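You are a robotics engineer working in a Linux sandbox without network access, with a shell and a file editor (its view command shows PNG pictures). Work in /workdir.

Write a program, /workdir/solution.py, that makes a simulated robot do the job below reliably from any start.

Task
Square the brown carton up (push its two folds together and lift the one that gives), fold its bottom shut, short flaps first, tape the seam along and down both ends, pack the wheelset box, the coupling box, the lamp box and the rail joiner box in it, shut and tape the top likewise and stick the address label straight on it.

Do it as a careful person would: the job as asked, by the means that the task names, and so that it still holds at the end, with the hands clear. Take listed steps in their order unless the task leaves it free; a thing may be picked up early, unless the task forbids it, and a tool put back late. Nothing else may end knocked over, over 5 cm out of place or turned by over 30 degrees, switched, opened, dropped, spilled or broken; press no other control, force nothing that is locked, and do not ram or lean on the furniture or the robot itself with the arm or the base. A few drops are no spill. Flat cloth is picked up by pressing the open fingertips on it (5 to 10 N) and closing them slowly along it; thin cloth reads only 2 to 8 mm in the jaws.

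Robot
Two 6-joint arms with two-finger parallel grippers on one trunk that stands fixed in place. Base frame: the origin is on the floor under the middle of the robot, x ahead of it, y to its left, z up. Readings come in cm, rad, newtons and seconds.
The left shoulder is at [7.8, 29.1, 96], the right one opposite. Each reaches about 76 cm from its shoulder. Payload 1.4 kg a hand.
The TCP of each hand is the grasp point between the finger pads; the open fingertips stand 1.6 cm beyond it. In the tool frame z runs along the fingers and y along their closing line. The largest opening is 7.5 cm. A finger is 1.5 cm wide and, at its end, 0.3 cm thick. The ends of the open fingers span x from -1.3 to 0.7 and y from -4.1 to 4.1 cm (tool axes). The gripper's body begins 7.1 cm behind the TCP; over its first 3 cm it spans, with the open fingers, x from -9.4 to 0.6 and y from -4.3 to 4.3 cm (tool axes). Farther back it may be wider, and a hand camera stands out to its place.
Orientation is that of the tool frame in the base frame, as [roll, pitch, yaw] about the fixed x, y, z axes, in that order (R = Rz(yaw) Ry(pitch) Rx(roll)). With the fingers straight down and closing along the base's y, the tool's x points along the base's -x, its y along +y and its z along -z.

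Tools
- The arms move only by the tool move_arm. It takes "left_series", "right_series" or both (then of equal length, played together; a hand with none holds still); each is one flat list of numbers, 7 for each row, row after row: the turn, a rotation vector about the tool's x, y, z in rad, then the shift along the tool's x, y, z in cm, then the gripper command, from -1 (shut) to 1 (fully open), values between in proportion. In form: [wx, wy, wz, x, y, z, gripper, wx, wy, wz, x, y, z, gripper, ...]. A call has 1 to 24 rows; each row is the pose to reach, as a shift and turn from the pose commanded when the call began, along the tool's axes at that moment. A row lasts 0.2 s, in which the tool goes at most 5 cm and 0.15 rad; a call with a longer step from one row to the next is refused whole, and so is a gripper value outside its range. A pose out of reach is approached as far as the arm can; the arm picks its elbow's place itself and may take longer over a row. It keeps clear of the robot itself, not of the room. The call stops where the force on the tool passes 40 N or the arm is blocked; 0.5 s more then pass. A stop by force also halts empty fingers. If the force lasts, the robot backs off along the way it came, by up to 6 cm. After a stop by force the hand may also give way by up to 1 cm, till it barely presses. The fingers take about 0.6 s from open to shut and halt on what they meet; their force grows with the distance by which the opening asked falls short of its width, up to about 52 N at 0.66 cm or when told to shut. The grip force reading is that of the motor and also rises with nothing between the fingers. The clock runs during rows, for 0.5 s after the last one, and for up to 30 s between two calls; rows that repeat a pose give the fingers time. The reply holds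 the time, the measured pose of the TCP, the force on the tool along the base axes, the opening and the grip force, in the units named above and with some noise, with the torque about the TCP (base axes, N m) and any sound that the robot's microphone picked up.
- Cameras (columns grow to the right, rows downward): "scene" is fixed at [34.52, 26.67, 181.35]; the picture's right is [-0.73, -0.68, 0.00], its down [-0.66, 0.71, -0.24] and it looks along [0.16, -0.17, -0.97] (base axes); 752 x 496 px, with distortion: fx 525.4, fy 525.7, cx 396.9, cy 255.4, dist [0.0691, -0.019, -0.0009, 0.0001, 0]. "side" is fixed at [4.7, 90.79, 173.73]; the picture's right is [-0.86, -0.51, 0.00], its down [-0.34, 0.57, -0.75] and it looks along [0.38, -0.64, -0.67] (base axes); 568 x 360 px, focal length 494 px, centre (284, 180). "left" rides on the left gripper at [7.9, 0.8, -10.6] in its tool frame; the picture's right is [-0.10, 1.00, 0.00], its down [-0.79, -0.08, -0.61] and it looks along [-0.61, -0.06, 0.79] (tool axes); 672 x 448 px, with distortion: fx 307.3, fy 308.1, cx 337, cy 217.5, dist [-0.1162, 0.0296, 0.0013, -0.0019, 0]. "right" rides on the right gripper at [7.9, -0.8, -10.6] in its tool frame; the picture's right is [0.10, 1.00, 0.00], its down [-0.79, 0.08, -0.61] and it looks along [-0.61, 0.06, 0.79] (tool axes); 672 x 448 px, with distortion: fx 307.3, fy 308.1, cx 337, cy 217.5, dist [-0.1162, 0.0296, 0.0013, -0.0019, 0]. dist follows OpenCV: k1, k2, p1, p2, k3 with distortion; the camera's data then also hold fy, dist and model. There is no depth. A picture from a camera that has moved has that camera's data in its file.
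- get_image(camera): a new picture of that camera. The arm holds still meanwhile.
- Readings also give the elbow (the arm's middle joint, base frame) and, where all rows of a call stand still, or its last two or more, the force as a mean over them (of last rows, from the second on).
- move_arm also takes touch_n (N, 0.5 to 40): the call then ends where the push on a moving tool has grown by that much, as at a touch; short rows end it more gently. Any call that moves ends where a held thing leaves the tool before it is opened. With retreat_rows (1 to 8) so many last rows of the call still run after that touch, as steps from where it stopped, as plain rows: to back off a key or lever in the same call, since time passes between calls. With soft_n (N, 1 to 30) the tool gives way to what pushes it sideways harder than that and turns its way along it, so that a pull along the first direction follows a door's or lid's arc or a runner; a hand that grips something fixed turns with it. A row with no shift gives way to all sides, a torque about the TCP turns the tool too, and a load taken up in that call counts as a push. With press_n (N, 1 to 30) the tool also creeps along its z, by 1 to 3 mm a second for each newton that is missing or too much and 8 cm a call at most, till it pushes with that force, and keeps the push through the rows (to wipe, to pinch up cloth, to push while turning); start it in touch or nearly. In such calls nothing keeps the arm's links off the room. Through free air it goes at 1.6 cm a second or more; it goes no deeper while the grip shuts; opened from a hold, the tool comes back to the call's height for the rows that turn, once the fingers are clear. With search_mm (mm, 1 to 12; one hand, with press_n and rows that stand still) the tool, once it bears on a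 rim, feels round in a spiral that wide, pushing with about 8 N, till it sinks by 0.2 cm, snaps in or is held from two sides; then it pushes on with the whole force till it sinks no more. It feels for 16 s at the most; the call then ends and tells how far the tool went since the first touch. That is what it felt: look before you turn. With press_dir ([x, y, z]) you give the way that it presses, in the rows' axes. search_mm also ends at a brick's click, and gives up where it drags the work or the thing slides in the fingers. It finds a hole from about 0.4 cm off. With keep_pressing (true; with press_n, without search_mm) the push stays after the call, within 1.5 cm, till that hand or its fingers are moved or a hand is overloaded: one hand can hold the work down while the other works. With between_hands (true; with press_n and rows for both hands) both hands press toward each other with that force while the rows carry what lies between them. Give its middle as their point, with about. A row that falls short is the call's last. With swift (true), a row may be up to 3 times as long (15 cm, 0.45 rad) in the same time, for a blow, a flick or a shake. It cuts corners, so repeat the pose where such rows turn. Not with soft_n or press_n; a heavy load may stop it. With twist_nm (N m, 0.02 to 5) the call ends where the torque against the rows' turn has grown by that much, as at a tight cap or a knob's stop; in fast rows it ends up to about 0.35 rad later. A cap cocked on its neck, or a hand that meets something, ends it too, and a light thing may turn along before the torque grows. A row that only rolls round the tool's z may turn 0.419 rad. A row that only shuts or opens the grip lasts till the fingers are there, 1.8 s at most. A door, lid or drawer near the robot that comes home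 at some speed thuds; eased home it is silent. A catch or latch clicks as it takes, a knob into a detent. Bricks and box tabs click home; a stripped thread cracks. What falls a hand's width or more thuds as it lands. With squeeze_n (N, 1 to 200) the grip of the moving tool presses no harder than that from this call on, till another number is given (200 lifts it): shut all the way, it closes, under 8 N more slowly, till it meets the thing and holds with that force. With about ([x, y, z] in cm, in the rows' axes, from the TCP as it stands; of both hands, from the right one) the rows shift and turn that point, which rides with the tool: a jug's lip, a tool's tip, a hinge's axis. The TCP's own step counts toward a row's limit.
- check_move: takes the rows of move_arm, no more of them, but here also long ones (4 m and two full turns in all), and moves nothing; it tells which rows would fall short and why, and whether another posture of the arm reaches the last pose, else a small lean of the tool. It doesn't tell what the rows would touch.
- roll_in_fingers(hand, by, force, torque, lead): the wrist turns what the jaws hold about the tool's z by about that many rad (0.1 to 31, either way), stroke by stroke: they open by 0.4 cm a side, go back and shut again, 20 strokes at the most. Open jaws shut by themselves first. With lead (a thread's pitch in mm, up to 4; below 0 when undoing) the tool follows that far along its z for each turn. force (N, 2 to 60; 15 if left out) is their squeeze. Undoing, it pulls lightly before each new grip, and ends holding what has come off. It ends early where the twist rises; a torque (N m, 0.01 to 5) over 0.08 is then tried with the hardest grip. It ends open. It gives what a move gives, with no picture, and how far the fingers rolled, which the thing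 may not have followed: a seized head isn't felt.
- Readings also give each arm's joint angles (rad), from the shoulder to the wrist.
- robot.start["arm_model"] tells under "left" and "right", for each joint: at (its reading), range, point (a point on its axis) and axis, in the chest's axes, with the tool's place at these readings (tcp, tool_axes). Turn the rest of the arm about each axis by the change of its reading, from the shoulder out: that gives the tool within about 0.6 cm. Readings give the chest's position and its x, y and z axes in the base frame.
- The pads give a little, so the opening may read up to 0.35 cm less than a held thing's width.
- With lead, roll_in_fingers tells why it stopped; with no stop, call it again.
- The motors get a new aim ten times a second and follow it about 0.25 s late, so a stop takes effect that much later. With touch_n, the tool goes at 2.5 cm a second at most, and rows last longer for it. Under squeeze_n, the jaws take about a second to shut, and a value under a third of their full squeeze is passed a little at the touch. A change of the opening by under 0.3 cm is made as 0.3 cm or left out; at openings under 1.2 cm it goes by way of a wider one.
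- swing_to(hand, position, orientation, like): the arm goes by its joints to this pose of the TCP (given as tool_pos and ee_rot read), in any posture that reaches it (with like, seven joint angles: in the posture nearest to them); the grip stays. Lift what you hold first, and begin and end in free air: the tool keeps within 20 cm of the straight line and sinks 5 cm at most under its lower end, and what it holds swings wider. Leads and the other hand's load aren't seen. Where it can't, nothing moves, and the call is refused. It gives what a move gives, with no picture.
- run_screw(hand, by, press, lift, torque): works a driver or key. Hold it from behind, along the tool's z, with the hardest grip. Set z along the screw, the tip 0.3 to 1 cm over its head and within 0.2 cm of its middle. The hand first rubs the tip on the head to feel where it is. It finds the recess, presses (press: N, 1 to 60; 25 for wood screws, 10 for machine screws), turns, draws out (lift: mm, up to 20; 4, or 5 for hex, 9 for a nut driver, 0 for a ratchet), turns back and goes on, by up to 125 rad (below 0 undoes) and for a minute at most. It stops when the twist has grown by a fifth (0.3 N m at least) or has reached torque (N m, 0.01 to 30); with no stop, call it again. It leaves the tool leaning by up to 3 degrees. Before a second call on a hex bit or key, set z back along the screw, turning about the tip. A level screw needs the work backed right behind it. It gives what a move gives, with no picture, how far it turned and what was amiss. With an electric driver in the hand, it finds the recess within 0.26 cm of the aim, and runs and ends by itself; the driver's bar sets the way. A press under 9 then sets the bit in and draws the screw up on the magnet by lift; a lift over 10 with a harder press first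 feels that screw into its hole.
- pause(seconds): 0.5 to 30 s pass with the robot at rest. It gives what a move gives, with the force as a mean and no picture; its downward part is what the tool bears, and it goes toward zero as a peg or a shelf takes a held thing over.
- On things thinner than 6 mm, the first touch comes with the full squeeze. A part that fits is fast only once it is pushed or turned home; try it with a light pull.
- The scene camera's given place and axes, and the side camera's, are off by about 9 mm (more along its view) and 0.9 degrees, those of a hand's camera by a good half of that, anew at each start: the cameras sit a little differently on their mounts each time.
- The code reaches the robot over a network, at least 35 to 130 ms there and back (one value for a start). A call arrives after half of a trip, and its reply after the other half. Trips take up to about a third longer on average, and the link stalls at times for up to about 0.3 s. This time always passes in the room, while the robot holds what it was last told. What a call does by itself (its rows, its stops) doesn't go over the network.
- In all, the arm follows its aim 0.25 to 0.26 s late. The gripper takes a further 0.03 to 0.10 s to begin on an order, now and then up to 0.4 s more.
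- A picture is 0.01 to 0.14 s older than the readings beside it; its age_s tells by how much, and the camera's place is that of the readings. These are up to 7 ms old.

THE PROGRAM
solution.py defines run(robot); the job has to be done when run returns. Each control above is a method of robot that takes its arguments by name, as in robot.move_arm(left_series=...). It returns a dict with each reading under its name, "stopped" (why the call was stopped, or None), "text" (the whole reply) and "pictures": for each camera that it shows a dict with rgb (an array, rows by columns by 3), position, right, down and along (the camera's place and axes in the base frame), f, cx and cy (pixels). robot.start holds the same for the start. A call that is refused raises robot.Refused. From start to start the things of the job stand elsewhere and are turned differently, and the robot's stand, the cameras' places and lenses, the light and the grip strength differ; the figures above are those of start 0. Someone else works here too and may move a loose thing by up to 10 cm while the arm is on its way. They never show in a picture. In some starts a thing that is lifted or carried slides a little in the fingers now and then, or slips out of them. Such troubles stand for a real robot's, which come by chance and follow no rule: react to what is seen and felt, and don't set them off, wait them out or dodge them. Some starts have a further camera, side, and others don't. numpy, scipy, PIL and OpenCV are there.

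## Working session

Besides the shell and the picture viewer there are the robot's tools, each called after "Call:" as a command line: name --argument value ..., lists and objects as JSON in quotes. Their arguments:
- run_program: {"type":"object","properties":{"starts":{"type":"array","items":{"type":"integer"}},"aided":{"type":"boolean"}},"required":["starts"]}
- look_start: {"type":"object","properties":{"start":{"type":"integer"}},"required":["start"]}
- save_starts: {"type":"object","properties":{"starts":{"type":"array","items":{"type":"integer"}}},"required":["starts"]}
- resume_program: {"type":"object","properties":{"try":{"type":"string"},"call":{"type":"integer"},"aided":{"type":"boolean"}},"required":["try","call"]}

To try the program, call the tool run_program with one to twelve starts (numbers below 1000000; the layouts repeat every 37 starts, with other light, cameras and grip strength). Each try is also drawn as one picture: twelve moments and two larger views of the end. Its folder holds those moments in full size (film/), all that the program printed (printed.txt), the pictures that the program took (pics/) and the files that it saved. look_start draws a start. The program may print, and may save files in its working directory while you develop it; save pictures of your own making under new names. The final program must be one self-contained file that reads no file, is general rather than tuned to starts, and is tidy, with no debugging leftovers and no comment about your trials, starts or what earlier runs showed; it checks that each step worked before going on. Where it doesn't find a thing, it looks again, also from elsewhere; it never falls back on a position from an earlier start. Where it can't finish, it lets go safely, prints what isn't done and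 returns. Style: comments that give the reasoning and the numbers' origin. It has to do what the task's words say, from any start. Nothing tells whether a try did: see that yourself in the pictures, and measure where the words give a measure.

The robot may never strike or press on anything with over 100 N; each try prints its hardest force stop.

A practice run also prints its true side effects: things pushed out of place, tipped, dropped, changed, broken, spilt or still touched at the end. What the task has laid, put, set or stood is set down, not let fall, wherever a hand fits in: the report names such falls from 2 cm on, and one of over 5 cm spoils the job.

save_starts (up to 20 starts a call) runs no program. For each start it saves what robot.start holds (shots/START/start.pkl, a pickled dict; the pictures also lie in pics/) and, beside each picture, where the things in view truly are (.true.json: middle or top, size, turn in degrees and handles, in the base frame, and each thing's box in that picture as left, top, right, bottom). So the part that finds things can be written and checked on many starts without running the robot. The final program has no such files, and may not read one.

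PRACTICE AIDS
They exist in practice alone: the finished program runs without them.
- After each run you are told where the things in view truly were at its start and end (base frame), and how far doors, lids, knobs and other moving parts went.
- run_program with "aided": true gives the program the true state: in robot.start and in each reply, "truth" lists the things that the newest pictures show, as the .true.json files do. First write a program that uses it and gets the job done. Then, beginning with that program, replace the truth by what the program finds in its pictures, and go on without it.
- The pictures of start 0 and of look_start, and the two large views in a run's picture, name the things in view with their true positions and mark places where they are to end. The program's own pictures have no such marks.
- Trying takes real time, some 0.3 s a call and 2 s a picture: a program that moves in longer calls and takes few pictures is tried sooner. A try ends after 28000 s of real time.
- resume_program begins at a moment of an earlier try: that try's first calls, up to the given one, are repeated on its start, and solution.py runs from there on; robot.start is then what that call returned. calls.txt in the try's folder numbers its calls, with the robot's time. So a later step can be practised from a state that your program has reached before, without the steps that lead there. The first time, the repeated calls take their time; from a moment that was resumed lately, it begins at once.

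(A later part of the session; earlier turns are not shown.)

View /workdir/v/g.png

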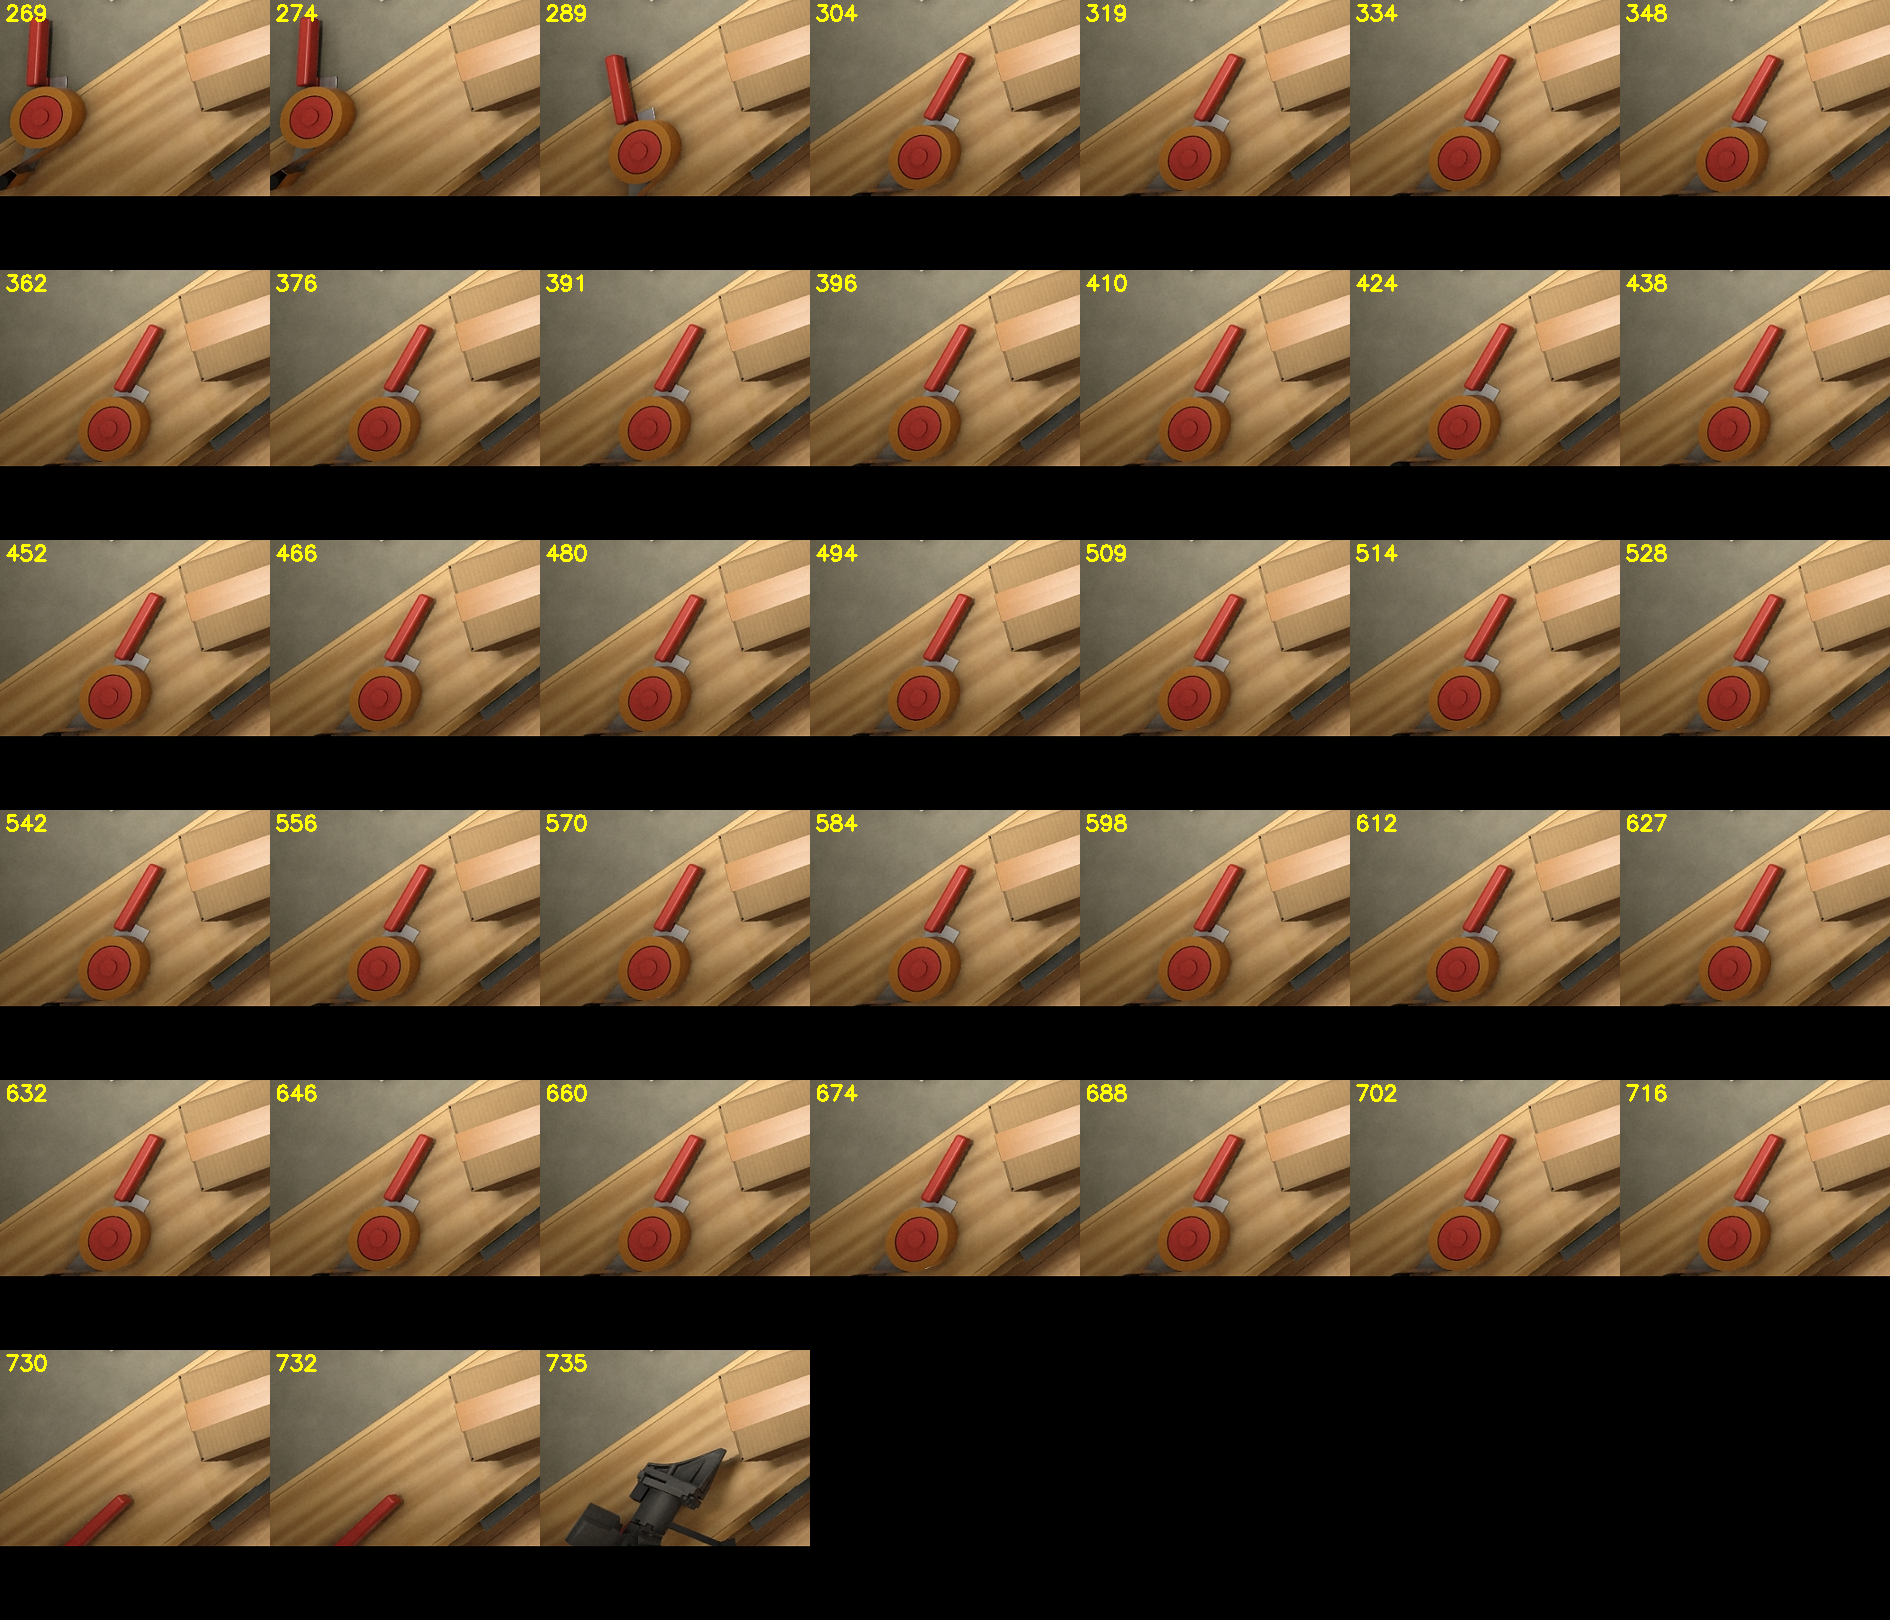

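```bash
cd /workdir && cat src/f_job.py | sed -n 760,1110p
```

```text
            return Goal(axis.at(0, hand.side * half, 0) - 0.7 * R[:, 0], R, axis.R @ Y * -hand.side * force, 0)

        styles = {hand: rig.choose(hand, [(first - less, tilt) for tilt in (70, 62, 54) for less in (0, 8, 16)],
                                   lambda style: [touch(hand, style, axis, half) for axis in path(self.carton.place)
                                                  for half in (END, END + 3)], without=("carton",))
                  for hand, first in ((self.left, 65), (self.right, 72))}

        def pinch(axis, half, force=0):
            return {hand: touch(hand, style, axis, half, force) for hand, style in styles.items()}

        def follow(stations):
            rig.move({hand: [goals[hand] for goals in stations] for hand in styles}, step=1)

        axes = path(self.approach(lambda place: pinch(path(place)[0], END + 3)))
        half = END - rig.feel(pinch(axes[0], END, force), before=0.9, beyond=1.3, stride=0.3)
        follow([pinch(axis, half, force) for axis in axes[1:3]])
        if axes[3:]:
            rig.pause(2)   # for the swing to die down
            follow([pinch(axis, half, force) for axis in axes[3:]])
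        follow([pinch(axes[-1], half + away) for away in (1, 3.5)])

    def work_spot(self, least_y=14, from_board=16.5, from_feeder=35):
        """The right hand passes over the boxes, but not over a feeder at the board's near end."""
        label = self.places["label"].p
        if label[0] < self.places["board"].p[0]:
            least_y = max(least_y, label[1] + from_feeder)
        return Place(vec(np.clip(self.front + 10, 45, 48), max(least_y, self.board_edge + from_board), 0), WORK_YAW)

    def closing_spot(self):
        """The work spot, or as much farther off as the right wrist needs to roll the far flap in."""
        (x, y, _), height = self.work_spot().p, self.carton.place.p[2]
        spots = [Place(vec(min(x + out, 48), y + left, height), WORK_YAW)
                 for out, left in ((0, 0), (1.5, 0), (3, 0), (3, 2), (3, 4))]
        return self.rig.choose(self.right, spots, lambda spot: [self.on_corner(spot, 1, 70, 82)],
                               without=("carton",), enough=0.5)

    def standing_spot(self):
        """Where the carton is stood up; the right wrist can't follow it round to the working yaw."""
        return Place(self.work_spot(from_board=13.5, from_feeder=29).p - X, -6)

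    def packing_spot(self):
        """Farther left, to leave room for handing the boxes over."""
        return self.work_spot(25, 28)._replace(yaw=-16)

    def stand_up(self):
        """The open tube would shear in a pinch, so each hand grips a short flap. The wrists
        pitch through only half the turn; then they take a new grip, one after the other."""
        if not self.carton.lying:
            return
        rig = self.rig

        def on_flap(hand, start, spot, grip, turned, up=0.7, out=0, gap=None):
            """A grip is how far across the flap it is, and the tilt it would have at no turn."""
            across, tilt = grip
            middle = start.p + (spot.p - start.p) * min(turned / 45, 1)
            middle[2] = BENCH + OPEN * sin(turned) + (MID_X + CARD / 2) * cos(turned) + up
            R = rz(start.yaw + (spot.yaw - start.yaw) * turned / 90) @ ry(turned)
            return Goal(middle + R @ vec(2.6 - OPEN - out, hand.side * MID_Y, across), R @ aim(0, tilt), gap=gap)

        def easiest(spot, grips, stations):
            """The best grip for each hand, and the ease of the one that is worse off."""
            def goals(hand, grip):
                return [on_flap(hand, self.carton.place, spot, grip, *station) for station in stations]

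            best = {hand: rig.choose(hand, grips, partial(goals, hand), without=("carton",)) for hand in rig.hands}
            return best, min(rig.ease(hand, goals(hand, grip), without=("carton",)) for hand, grip in best.items())

        # Low on the flap at first, for the fingers' slanted backs to clear the upper flap.
        # Tilted by 76 degrees, a hand's camera needs more room in front of the bench.
        def first_grips(spot):
            tilts = [72, 68, 65, 62] + [76] * int(self.carton.place.p[0] < self.front + 16)
            return easiest(spot, [(-4.8, tilt) for tilt in tilts], ((0, 0, 3.5), (0, 0), (45,)))

        def second_grips(spot):
            return easiest(spot, [(across, tilt) for across in (1, -2) for tilt in range(108, 145, 5)],
                           ((45,), (90,), (90, 0.2, 3)))

        spot = self.standing_spot()
        spots = [Place(spot.p + X * x, spot.yaw + yaw) for x in (1, -1) for yaw in (-6, 0, 6)]
        spot = max(spots, key=lambda spot: min(second_grips(spot)[1], 0.7))
        if first_grips(spot)[1] < 0.15:
            self.bring(self.lying_spot(), 0)
        if self.carton.shear < -6:
            self.square()
        first, second = first_grips(spot)[0], second_grips(spot)[0]
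        start = self.approach(lambda place: {
            hand: on_flap(hand, place, spot, grip, 0, 8, 4.5, 4.5) for hand, grip in first.items()})

        def together(grips, *stations, **options):
            rig.move({hand: [on_flap(hand, start, spot, grip, *station) for station in stations]
                      for hand, grip in grips.items()}, **options)

        together(first, (0, 0, 3.5), (0, 0))
        for hand in rig.hands:
            self.grip_card(hand)
        self.attitudes = [self.carton._replace(place=spot, lying=lying).grounded() for lying in (True, False)]
        together(first, *[(turned,) for turned in (0, 15, 30, 45)], step=1.2)
        for hand, grip in second.items():
            rig.grip(hand, 2)
            together({hand: grip}, (45,))
            self.grip_card(hand)
        together(second, (60,), (75,), (90,), (90, 0.2), step=1.2)
        self.note_carton(self.carton._replace(place=spot, lying=False))
        together(second, (90, 0.2, 0, 3), (90, 0.2, 0, 3))
        rig.move({hand: [Goal(hand.goal.p - 6 * hand.goal.R[:, 2], hand.goal.R)] for hand in rig.hands})
        self.see_carton("shear")
        if self.carton.lying:
            raise Snag("the carton has fallen back")

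    def grip_card(self, hand):
        self.rig.grip(hand, 0, squeeze_n=200)
        if hand.width < 0.12:
            raise Snag("the fingers missed the flap")

    def turn_over(self):
        """Two more quarter turns. The open flaps draw the centre of mass 1.1 cm their way."""
        spot = self.packing_spot()
        spot.p[1] = min(spot.p[1], 26)   # farther left, the hand would come down on the gun
        if not self.carton.foot_shut:
            self.tumble((-4, -1.1), np.hypot(OPEN - 1.1, MID_X + 4), Carton(spot, True, True))
        if self.carton.lying:
            self.tumble((-3.4, 0), np.hypot(SHUT + 3.4, MID_X), Carton(spot, False, True))

    # -- Folding --------------------------------------------------------------------------

    def fold_short_flaps(self):
        """A push on one flap would slide the light carton, so each is first creased while
        the other hand backs the opposite wall. They spring back by two fifths of their
        deepest fold, so both are then pushed as far into the carton as they go."""
        for hand in self.rig.hands:
            if getattr(self.carton, hand.name) < 30:
                self.push_short_flaps([hand], 84)
        self.push_short_flaps(self.rig.hands, 134)
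        if min(self.carton.left, self.carton.right) < 62:
            raise Snag("a short flap stands up again")

    def push_short_flaps(self, pushers, deepest):
        if self.carton.foot_shut:
            # Far to the left, the left wrist can't follow a carton that is turned so much.
            spot = self.closing_spot()
            self.bring(spot._replace(yaw=np.interp(spot.p[1], (17, 24), (WORK_YAW, -9))))
        else:
            self.bring(self.standing_spot(), 4, 16)   # sliding may shear the open tube
        rig = self.rig
        begin = {hand: getattr(self.carton, hand.name) for hand in pushers}
        fingers = hand_points(0)
        fingers = fingers[fingers[:, 2] > -8] + 0.3 * X

        def on_flap(hand, style, place, angle, force=5.5, off=0):
            if hand in pushers:
                # A crease yields at about 30 N cm, 27 degrees from where it rests.
                angle, radius = max(angle, begin[hand]), np.interp(angle, (40, 60), (5, 5.6))
                force = min(force, 0.2 * (angle - begin[hand]))
            else:
                angle, radius, force = 0, -1.5, min(force, 0.2 * angle) * cos(angle)
            azimuth, roll, x = style
            R = aim(-hand.side * azimuth, np.interp(angle, (60, 134), (60, 34)), hand.side * roll)
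            inward = -hand.side * Y
            outward, normal = inward * sin(angle) + Z * cos(angle), Z * sin(angle) - inward * cos(angle)
            points = fingers @ R.T
            stands_off = -(points @ normal)[points @ outward + radius < FLAP].min()
            tip = (vec(x, hand.side * MID_Y, SHORT_HINGE) + outward * radius
                   + normal * (stands_off + CARD / 2 + off) + 0.3 * R[:, 0])
            return Goal(place.at(*tip), place.R @ R, place.R @ -normal * force, 0)

        # Only these slants keep the hand between the long flaps and off the end wall.
        styles = {hand: rig.choose(hand, [(54, 50, 0), (50, 45, 0.3), (46, 48, 0.2)],
                                   lambda style: [on_flap(hand, style, self.carton.place, a, off=off)
                                                  for a, off in ((0, 3), (70, 3), (90, 0), (deepest, 0))],
                                   without=("carton",))
                  for hand in rig.hands}
        place = self.approach(lambda place: {hand: on_flap(hand, styles[hand], place, 0, off=3) for hand in rig.hands})

        def fold(stations, step):
            rig.move({hand: [on_flap(hand, styles[hand], place, *station) for station in stations]
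                      for hand in rig.hands}, step=step)

        self.note_carton(self.carton._replace(**{hand.name: 0.58 * deepest for hand in pushers}))
        fold([(a,) for a in (0, *range(14, deepest + 1, 10))], 0.7)
        rig.pause(2)
        fold([(share * deepest, force) for share, force in ((0.9, 4), (0.78, 2), (0.67, 1), (0.56, 0))]
             + [(0.52 * deepest, 0, 2), (35, 0, 4)], 1.5)
        self.see_carton("shear", "left", "right")

    def fold_long_flaps(self):
        """Creases the long flaps, the far one first, so that they lean well in."""
        if min(self.carton.left, self.carton.right) < 62:
            self.fold_short_flaps()
        self.bring(self.closing_spot())
        for name, side in (("far", 1), ("near", -1)):
            if getattr(self.carton, name) < 28:
                self.roll_flap(name, side)
                self.see_carton("near", "far")
            if getattr(self.carton, name) < 28:
                raise Snag(f"the {name} flap stands up again")

    @staticmethod
    def on_corner(place, side, tilt, angle, out=0, force=0, gap=None):
        """The right hand on the corner of a long flap, or out from it, rising over the feeder."""
        R = ry(-side * angle)
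        tip = vec(side * MID_X, 0, LONG_HINGE + 0.7 * out) + R @ vec(0, -8 - out, 5.2)
        return Goal(place.at(*tip), place.R @ R @ aim(90, tilt), -force * Z, gap)

    def roll_flap(self, name, side):
        """Takes a long flap by its right corner and rolls it in about its crease. A push
        would slide the light carton; a twist doesn't. The short flaps' edges would jam the
        first long flap, so the left hand keeps them down till that flap lies over them."""
        rig, left, right = self.rig, self.left, self.right
        begin = getattr(self.carton, name)

        def corner(angle, out=0, force=0):
            return self.on_corner(place, side, tilt, angle, out, force)

        def bar(place, style, back=0):
            # Leaning, the fingers' slanted backs lie level across the gap, on both short flaps.
            # High up, the wrist has to tilt forward.
            lean, azimuth, x = style
            R = place.R @ ry(-lean - 2.5 * max(back - 6, 0)) @ aim(azimuth - 90, 41, 180)
            return Goal(place.at(x, -5.4, SHORT_HINGE - 0.4) + back * (0.8 * Z + 0.3 * place.R @ Y), R, gap=0)

        def roll(*angles):
            """The crease's 35 N cm would tip the carton, if the hand didn't bear down."""
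            rig.go(right, *[corner(max(a, begin), force=5) for a in angles], step=0.7)

        def ease_in(angle):
            # A free flap bends the wrist by 4 degrees; a jammed one pries the fingers apart.
            roll(angle)
            if length(rotvec(right.R.T @ right.goal.R)) > np.radians(7) or right.width > 0.42:
                rig.go(right, corner(begin), step=0.8)
                raise Snag("the flap is jammed")

        # Tilted less, the fingers' slanted backs would run into the opposite flap.
        deepest, tilt = rig.choose(right, product((82, 77), (78, 74, 70)), lambda way: [
            self.on_corner(self.carton.place, side, way[1], a, out, gap=4.5) for a, out in ((0, 5), (45, 5), (way[0], 0))],
            without=("carton",), enough=0.15)
        style = rig.choose(left, ((8, 8, 0.5), (16, 4, 0.5), (24, 0, 1.5)), lambda style: [
            bar(self.carton.place, style, back) for back in (0, 6, 14)], without=("carton",))
        first = side > 0

        def ready(place):
            goals = {right: self.on_corner(place, side, tilt, begin, out=5, gap=4.5)}
            return {left: bar(place, style, 12), **goals} if first else goals

        place = self.approach(ready)
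        if first:
            rig.go(left, bar(place, style, 5))
            rig.go(left, bar(place, style)._replace(push=-4 * Z), step=0.7)
        rig.go(right, corner(begin))
        self.grip_card(right)
        roll(begin)
        ease_in(16)
        ease_in(32)
        if first:
            rig.go(left, *[bar(place, style, back) for back in (2, 6, 14)])
        self.note_carton(self.carton._replace(**{name: 42}))
        roll(45, 58, 70, deepest)
        rig.go(right, *[corner(a, force=force) for a, force in ((68, 3), (56, 1), (45, 0))], step=1.2)
        rig.grip(right, 2.5)
        rig.go(right, corner(45, 5))

    # -- Taping ---------------------------------------------------------------------------

    def tape(self):
        """One hand holds the gun, so the other can't both keep the two flaps down and stay
        out of its way. It keeps them down from the right while their left half is taped;
        then it only has to steady the carton for the whole strip."""
        if len(self.carton.taped) < len(STRETCHES):
            self.fold_long_flaps()
            self.take_gun()
            if min(self.carton.near, self.carton.far) < 80:
                self.tack()
            self.lay_strip()
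            self.lay_gun_down()
        self.see_carton()

    def roller(self, y, z, lean, push=(0, 0)):
        """The roller at y and z in the seam's plane. Lean is how far the gun's handle is
        ahead of it; the push is along y and z."""
        place = self.carton.place
        return Goal(place.at(0, y, z), place.R @ rx(-lean) @ aim(0, 90), place.R @ vec(0, *push))

    def stroke(self, *stations, step=0.5):
        """Rolls through the stations; gives how often tape was heard coming off the roll."""
        before = self.rig.heard["rip"]
        self.rig.go(self.left, *[self.roller(*station) for station in stations], step=step)
        return self.rig.heard["rip"] - before

    def note_tape(self, stretch, rips):
        """The roll is heard every 2 to 4 cm of tape that sticks."""
        if rips >= (4 if stretch == "seam" else 1):
            self.carton = self.carton._replace(taped={stretch, *self.carton.taped})

    def tail(self):
        """How low the roller goes on the end walls: on the second seam, not onto the first one's tape."""
        return 0.8 if self.carton.foot_shut else -0.2

    def tack(self):
        rig, left, right = self.rig, self.left, self.right
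        top = SHUT + ROLLER_RADIUS

        def astride(place, tilt, angle, force=0, up=0):
            # Each finger's lower corner stays on its flap 5.6 cm from the crease.
            R = place.R @ aim(90, tilt)
            x = MID_X - 5.6 * sin(angle) + CARD / 2 * cos(angle)
            z = LONG_HINGE + 5.6 * cos(angle) + CARD / 2 * sin(angle) + up
            return Goal(place.at(0, -5, z) - 0.7 * R[:, 0], R, -force * Z, min(2 * x, WIDE))

        tilt = rig.choose(right, (56, 64), lambda tilt: [
            astride(self.carton.place, tilt, a, up=up) for a, up in ((40, 4), (90, 0))], without=("carton",))
        place = self.approach(lambda place: {right: astride(place, tilt, 40, up=4)})
        rig.go(right, *[astride(place, tilt, a, force) for a, force in (
            (40, 0), (50, 3), (60, 7), (70, 10), (80, 12), (90, 14))], step=0.6)
        # Under this load the carton may sway on its open flaps, and the tape only takes
        # within 1.4 cm of the seam.
        self.note_carton(self.carton._replace(near=90, far=90, left=90, right=90).mended(self.look()))
        rig.travel({left: self.roller(3, top + 3.5, 38)})
        self.check_grip()
        top -= rig.feel({left: self.roller(2.5, top, 38, (0, -8))}, before=1.2, stride=0.5)
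        rips = self.stroke((9.6, top, 38, (1, -8))) + self.down_left_end()
        rig.shift(right, NOTHING, 4 * Z - place.R @ Y * 3, step=1)
        if rips < 3:
            raise Snag("the tape didn't take")

    def down_left_end(self):
        """Lifts off at the left edge (rolling over it, the roller would drop), starts again
        right under it, rolls down and leans the blade onto the wall to cut."""
        top = self.carton.place.local(self.left.p)[2]
        wall, high, low = END + ROLLER_RADIUS, top - 2, top - 5.8 + self.tail()
        self.stroke((10.4, top + 0.5, 45), (wall + 1.5, top + 0.4, 55), (wall + 1.8, high, 58), step=0.8)
        wall -= self.rig.feel({self.left: self.roller(wall, high, 58, (-6, 0))}, before=0.8)
        cuts = self.rig.heard["snap"]
        rips = self.stroke((wall, low, 58, (-6, -1)))
        for lean in (33, 22):
            self.stroke((wall + 0.2, low, lean, (-4, 0)))
            if self.rig.heard["snap"] > cuts:
                self.note_tape("left end", rips)
                break
        self.stroke((wall + 4, low + 1, 30), (wall + 8, top + 4, 20), step=2)
        if self.rig.heard["snap"] == cuts:
            raise Snag("the tape wasn't cut")
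        return rips

    def lay_strip(self):
        rig, left, right = self.rig, self.left, self.right
        top, wall = SHUT + ROLLER_RADIUS, -END - ROLLER_RADIUS

        def steady(place, azimuth, up=0, force=0):
            return Goal(place.at(5, -6, SHUT + 0.65 + up), place.R @ aim(azimuth, 75, -10), -force * Z, 0)

        azimuth = rig.choose(right, (117, 112, 107), lambda azimuth: [
            steady(self.carton.place, azimuth, up) for up in (0, 3)], without=("carton",))
```

```bash
cd /workdir && cat src/f_job.py | sed -n 1110,1430p
```

```text
            steady(self.carton.place, azimuth, up) for up in (0, 3)], without=("carton",))
        self.note_carton(self.carton.mended(self.look()))
        place = self.approach(lambda place: {right: steady(place, azimuth, 3)})
        rig.feel({right: steady(place, azimuth, force=13)})
        self.note_carton(self.carton.mended(self.look()))
        rig.travel({left: self.roller(wall - 2, top + 1, 15)})   # leaning, the roll clears the right arm
        self.stroke((wall - 2, 3, 12), (wall - 2.2, self.tail(), 0), step=1.5)
        self.check_grip()
        wall += rig.feel({left: self.roller(wall, self.tail(), 0, (6, 0))}, before=1.2, beyond=2.5, stride=0.6)
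        self.note_tape("right end", self.stroke((wall, 4.2, 0, (6, 0))))
        # Still pushing, the roller climbs over the edge and springs onto the top.
        self.stroke((wall + 0.7, 5, 0, (4, 0)), (wall + 0.7, 5.8, 0, (4, 0)), (wall + 2.3, top + 0.2, 0, (2, 0)))
        seam = self.stroke((wall + 3.1, top, 3, (1, -4)), (wall + 4.1, top, 8, (1, -8)), (-4, top, 15, (1, -8)),
                           (2, top, 25, (1, -8)))
        top = place.local(left.p)[2]
        self.note_tape("seam", seam + self.stroke((6, top, 30, (1, -8)), (9.6, top, 38, (1, -8))))
        self.down_left_end()
        rig.shift(right, NOTHING, 4 * Z, step=1)
        for stretch in STRETCHES:
            if stretch not in self.carton.taped:
                raise Snag(f"the tape didn't take on the {stretch}")

    # -- Packing --------------------------------------------------------------------------

    def pack(self, name):
        """Only the right arm reaches the board, and only the left one down into the carton:
        the box is handed over by way of the bench. The boxes go side by side on the floor,
        since a pile would be in the short flaps' way."""
        self.put_boxes_down()
        if name in self.lost:
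            self.find_box(name)
        self.lost.add(name)
        if not self.is_packed(name):
            self.bring(self.packing_spot())
            if self.left_grasp(name, self.places[name])[1] < 0.4:
                self.hand_over(name)
            self.put_in(name)
            self.find_box(name)
            self.see_carton()
            if not self.is_packed(name):
                raise Snag(f"the {name} is not in the carton")
        del self.rig.obstacles[name]

    def is_packed(self, name):
        return self.ground(self.places[name].p) == BENCH + 2 * CARD

    def find_box(self, name):
        """The carton's walls can hide a box from the scene camera, but not from a hand above them."""
        if self.is_packed(name):
            self.rig.travel({self.left: self.way_in(name, self.carton.place)[0]})
            if self.spot(self.look("left"), name, [self.places[name]], 6, 90):
                return
        self.search(name)

    def from_above(self, name, place, lean, up=0, tilt=0):
        """The left hand on a box that lies along the x of place. Only leaning, with its
        camera raised toward the carton's end, does the hand fit between the flaps."""
        (long, wide, high), (end, _) = self.sizes[name], SLOTS[name]
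        return Goal(place.at(end * min(1.4, long / 2 - 1.6), 0, high - 1) + up * Z,
                    place.R @ rx(-tilt) @ ry(-end * lean) @ aim(0, 0, 90 + 90 * end), gap=wide + 2.6)

    def left_grasp(self, name, place):
        """How the left hand best takes a box, as a function of the height above it, and
        how easy that is."""
        def ease(grasp):
            return self.rig.ease(self.left, [grasp(0), grasp(4.5)], without=(name, "board"))

        grasps = [partial(self.from_above, name, place._replace(yaw=place.yaw + about), lean)
                  for lean in (PACKING_LEAN, 8) for about in (0, 180)]
        grasp = max(grasps, key=lambda grasp: min(ease(grasp), 0.6))
        return grasp, ease(grasp)

    def right_grasp(self, name, place, style, up=0):
        """The right hand on a box from behind: tilt, turn against the box, place along it."""
        tilt, skew, x = style
        _, wide, high = self.sizes[name]
        return Goal(place.at(x, 0, high - 1.3) + up * Z, aim(place.yaw + skew, tilt),
                    gap=WIDE if skew else wide + 2.8)

    def grasp_box(self, hand, name, goal):
        rig, box = self.rig, self.places[name]
        rig.go(hand, goal, step=1.2)
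        rig.grip(hand, 0, squeeze_n=18)
        if abs(hand.width - self.sizes[name][1]) > 0.6:
            rig.grip(hand, goal.gap)
            rig.shift(hand, 6 * Z)
            raise Snag(f"the fingers missed the {name}")
        del rig.obstacles[name]
        # A refuge is over the bench, and where the arm doesn't hide the carton.
        refuge = (Goal(vec(self.front + 7, self.carton.place.p[1] + 24, 92), aim(0, 25)) if hand is self.left
                  else Goal(goal.p + 4.5 * Z, goal.R))
        hand.take(name, [(*(box.at(x, 0, 1.6) - goal.p) @ goal.R, 2) for x in (-2, 0, 2)], refuge)
        hand.source = goal._replace(gap=0), box
        rig.shift(hand, 4.5 * Z)

    def set_box_down(self, hand, goal, place, play):
        name = hand.holds
        self.rig.feel({hand: goal._replace(push=-2 * Z, gap=0)}, before=0.8, stride=0.4)
        hand.let_go()
        self.note(name, place)
        self.rig.grip(hand, self.sizes[name][1] + play)

    def put_boxes_down(self):
        """Takes a box that a snag has left in a hand back to where it came from."""
        for hand in self.rig.hands:
            if hand.holds in BOXES:
                goal, place = hand.source
                self.rig.travel({hand: goal._replace(p=goal.p + 3.5 * Z)})
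                self.set_box_down(hand, goal, place, 2)
                self.rig.shift(hand, 4.5 * Z)

    def hand_over(self, name):
        rig, right = self.rig, self.right
        long = self.sizes[name][0]
        spots = [Place(vec(self.front + x, max(self.board_edge + 5.5, y), BENCH), yaw)
                 for y in (3, 0, -3) for x in (5, 7, 3) for yaw in (40, 25, 55, 70)]
        spot = rig.choose(self.left, spots, lambda spot: [
            self.from_above(name, spot, PACKING_LEAN, up) for up in (0, 4.5)])

        def at_spot(style, up=0):
            tilt, _, x = style   # the fingers turn a box their way as they shut
            return self.right_grasp(name, spot, (tilt, 0, x), up)

        def goals(place, style):
            return [goal for up in (0, 4.5) for goal in (self.right_grasp(name, place, style, up), at_spot(style, up))]

        def easiest(place):
            place = place._replace(yaw=fold_angle(place.yaw - 20, 180) + 20)
            styles = [(tilt, skew, x) for skew in (0, 15, -15, 28) for x in (0, 1.3 - long / 2)
                      for tilt in (20, 28, 35, 42, 48)]
            return place, rig.choose(right, styles, partial(goals, place), without=(name, "board"))

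        def ease(place):
            return rig.ease(right, goals(*easiest(place)), without=(name, "board"))

        for _ in range(3):
            if ease(self.places[name]) < 0.2:
                self.draw_box(name, ease)
        box, style = easiest(self.reach_for(
            name, lambda place: {right: self.right_grasp(name, *easiest(place), 4.5)}, "right"))
        self.grasp_box(right, name, self.right_grasp(name, box, style))
        rig.travel({right: at_spot(style, 3.5)._replace(gap=0)})
        self.set_box_down(right, at_spot(style), spot, 2)
        rig.shift(right, 4.5 * Z)
        self.search(name)

    def draw_box(self, name, ease):
        """Slides a box to where it is easier to grasp, with the fingertips bearing on its top.
        With its camera to the side, the hand reaches farther than it does to grasp. Tilted by
        over 45 degrees, it would bear with a finger's slippery back instead of its pad."""
        rig, hand, box = self.rig, self.right, self.places[name]
        long, wide, high = self.sizes[name]
        rim = np.array([box.at(x * long / 2, y * wide / 2, 1) for x in (-1, 0, 1) for y in (-1, 0, 1)])
        others = rig.blocks(("bench", "board", name))

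        def is_free(shift):
            return (distances(np.linspace(rim, rim + shift, 9)[1:], others).min() > 0.6
                    and all(self.ground(box.p + shift * 1.2 * share) == self.ground(box.p) for share in (0.5, 1)))

        def merit(shift):
            return min(ease(box._replace(p=box.p + shift)), 0.6) - length(shift) / 100

        def on_top(place, style, up=0, push=NOTHING):
            inset, skew, tilt, roll = style
            near = np.clip(place.local(hand.arm.turret)[0], inset - long / 2, long / 2 - inset)
            R = aim(bearing(place.p - hand.arm.turret) + skew, tilt, roll)
            return Goal(place.at(near, 0, high + 0.3 + up) + 0.3 * R[:, 0], R, push, 0)

        def goals(end, style):
            return [on_top(place, style, up) for place in (box, end) for up in (0, 2)]

        shifts = filter(is_free, [rz(azimuth) @ X * way for way in (3, 6, 9, 12) for azimuth in range(90, 290, 20)])
        for shift in sorted([NOTHING, *shifts], key=merit, reverse=True):
            if shift is NOTHING:
                return
            end = box._replace(p=box.p + shift)
            style = rig.choose(hand, product((long / 2, 1.1), (0, 12, -12, 24, 36), (25, 35, 44), (90, -90)),
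                               partial(goals, end), without=(name, "board"), enough=0.6)
            if rig.ease(hand, goals(end, style), without=(name, "board")) > 0:
                break
        box = self.reach_for(name, lambda place: {hand: on_top(place, style, 2)}, "scene")
        lower = rig.feel({hand: on_top(box, style, push=-4 * Z)})
        pull = 2.5 * shift / length(shift) - 4 * Z
        rig.go(hand, on_top(box, style, -lower, pull), on_top(end, style, -lower, pull),
               on_top(end, style, -lower), on_top(end, style, 2), step=0.7)
        self.note(name, end)
        self.search(name)

    def slot(self, name, carton, x):
        end = SLOTS[name][0] * (6.2 - min(1.4, self.sizes[name][0] / 2 - 1.6))
        return Place(carton.at(x, end, 2 * CARD - SHUT), carton.yaw + 90)

    def way_in(self, name, carton):
        """High up, the wrist has to tilt forward. The tips go out to their row once the hand's
        body is between the walls; there, only these tilts keep both it and the motor on the
        back of the wrist off the flaps."""
        row = SLOTS[name][1]
        tilt = 17 if row > 0 else 1
        stations = (1.5, 18, 18), (1.3, 11, 12), (0.8, 6, 6), (row, 3, tilt), (row, 0.1 + 0.03 * tilt, tilt)
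        return [self.from_above(name, self.slot(name, carton, x), PACKING_LEAN, up, tilt)._replace(gap=None)
                for x, up, tilt in stations]

    def put_in(self, name):
        rig, hand = self.rig, self.left
        box = self.reach_for(name, lambda place: {hand: self.left_grasp(name, place)[0](4.5)}, "left")
        self.grasp_box(hand, name, self.left_grasp(name, box)[0](0))
        carton = self.approach(lambda place: {hand: self.way_in(name, place)[0]})
        *way, floor = self.way_in(name, carton)
        self.way_out, self.places[name] = way[::-1], self.slot(name, carton, SLOTS[name][1])
        rig.go(hand, *way[1:], step=1.2)
        self.set_box_down(hand, floor, self.places[name], 1.2)
        rig.go(hand, *self.way_out, step=2)
        self.way_out = []

    # -- The label ------------------------------------------------------------------------

    def stick_label(self):
        if not self.label_laid:
            if self.right.holds != "label":
                self.draw_label()
            self.lay_label()
        self.press_label()

    @staticmethod
    def label_seat(carton):
        """On the near flap and the tape, along the seam, as the instruction card shows it."""
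        return Place(carton.at(-2.9, 0, SHUT), carton.yaw + 90)

    @staticmethod
    def on_label(label, grip, back=0, up=0, gap=None):
        """The right hand on the label's free end, or that much beyond it."""
        x, y, skew, tilt = grip
        return Goal(label.at(x - back, y, up), aim(label.yaw + skew, tilt, -90), gap=gap)

    def draw_label(self):
        """The fingertips reach 1.6 cm over the label's end. If that points away, they come
        from the side, with their straight edges along the feeder's lip; the carton is then
        turned first, till the wrist can bring the label over it in that grip."""
        rig, right = self.rig, self.right
        grips = [(-4.1, 0, 0, tilt) for tilt in (78, 72, 66, 60)] + [(-4.7, 0.5, -92, 84), (-5.2, 0.5, -100, 84)]
        grip = rig.choose(right, grips, lambda grip: [
            self.on_label(self.places["label"], grip, back, gap=3) for back in (0, 4)], without=("label",))
        self.label_grip = (*grip[:3], 76)   # so tilted, the lower finger's back is level

        def over(carton):
            return [self.on_label(self.label_seat(carton), self.label_grip, back, up) for back, up in ((0, 1), (0, 5), (9, 4))]

        spots = [Place(vec(*self.work_spot().p[:2], BENCH + SHUT), yaw) for yaw in range(WORK_YAW, 20, 5)]
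        self.bring(rig.choose(right, [self.carton.place, *spots], over, without=("carton",), enough=0.4), 2, 3)
        label = self.reach_for("label", lambda label: {right: self.on_label(label, grip, 4, gap=3)}, "scene")
        rig.go(right, self.on_label(label, grip), step=1)
        rig.grip(right, 0, squeeze_n=200)
        rig.go(right, self.on_label(label, grip, 3.5, 0.5), self.on_label(label, grip, 4, 7), step=0.8)
        # It droops by 30 degrees.
        p, R = self.on_label(Place(NOTHING, 0), grip)[:2]
        right.take("label", [(*(vec(x - 4, y, -0.4 * x) - p) @ R, 1) for x in (0, 4.5, 9) for y in (-3.5, 3.5)], right.goal)

    def see_label(self, seat, up=0):
        """The label's place near its seat, or None."""
        label, score = self.look().find(label_shape(False), seat._replace(p=seat.p + up * Z), 4, 20)
        return label._replace(p=label.p - up * Z) if score > 0.6 else None

    def dab(self, label, azimuth, along, across, force=0, up=0):
        return Goal(label.at(along, across, up + 0.3), label.R @ aim(azimuth, 25), -force * Z, 0)

    def lay_label(self):
        """The label would stay on the right hand's finger, so the left one presses it on before
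        it is let go. Till then it doesn't stick, and can be set straight."""
        rig, left, right, grip = self.rig, self.left, self.right, self.label_grip
        held = seat = self.label_seat(self.approach(lambda place: {right: self.on_label(self.label_seat(place), grip, up=5)}))
        for _ in range(3):
            rig.go(right, self.on_label(held, grip, up=1), step=0.8)
            label = self.see_label(seat, 0.5)
            if label is None:
                right.let_go()
                raise Snag("the label hasn't come along")
            if not label.differs(seat, 1.5, 4):
                break
            rig.shift(right, 2 * Z)
            held = Place(seat.at(*label.local(held.p)), held.yaw + seat.yaw - label.yaw)
        azimuths = (-110,) if grip[2] == 0 else (-150, -165, -135)   # clear of the right hand's camera
        azimuth = next((azimuth for azimuth in azimuths if rig.try_travel({left: self.dab(seat, azimuth, 4, 0, up=3)})), None)
        if azimuth is None:
            raise Snag("there is no way for the left hand to the label")
        rig.feel({left: self.dab(seat, azimuth, 4, 0, 8)})
        rig.grip(right, 1)
        right.let_go()
        self.label_laid = True
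        rig.go(right, self.on_label(held, grip, 4, 0.9), self.on_label(held, grip, 9, 4), step=0.6)
        rig.shift(left, NOTHING, 2 * Z)

    def press_label(self):
        rig, left = self.rig, self.left
        self.rest(self.right)
        seat = self.label_seat(self.approach(lambda place: {left: self.dab(self.label_seat(place), -110, 4.4, 0, up=3)}))
        lower = rig.feel({left: self.dab(seat, -110, 4.4, 0, 8)})
        for along in (4.4, 2.2, 0, -2.2, -4.4):
            rig.go(left, *[self.dab(seat, -110, along, across, force, up - lower) for across in (0, -2.5, 2.5)
                           for force, up in ((0, 1.5), (0, 0), (8, 0), (0, 0), (0, 1.5))], step=1)
        rig.shift(left, 4 * Z)
        self.see_carton()
        seat = self.label_seat(self.carton.place)
        label = self.see_label(seat)
        if label is None or label.differs(seat, 3, 6):
            raise Snag("the label doesn't sit straight on its place")


def run(robot):
    job = Job(robot)
    steps = job.steps()
    for done, (_, step) in enumerate(steps):
        try:
            job.attempt(step)
        except Exception as trouble:   # whatever it is, the hands have to let go safely
            job.give_up()
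            print(f"Stopped, since {trouble}. Not done: {'; '.join(name for name, _ in steps[done:])}.")
            return
    print("The carton is packed, taped and labelled.")
```

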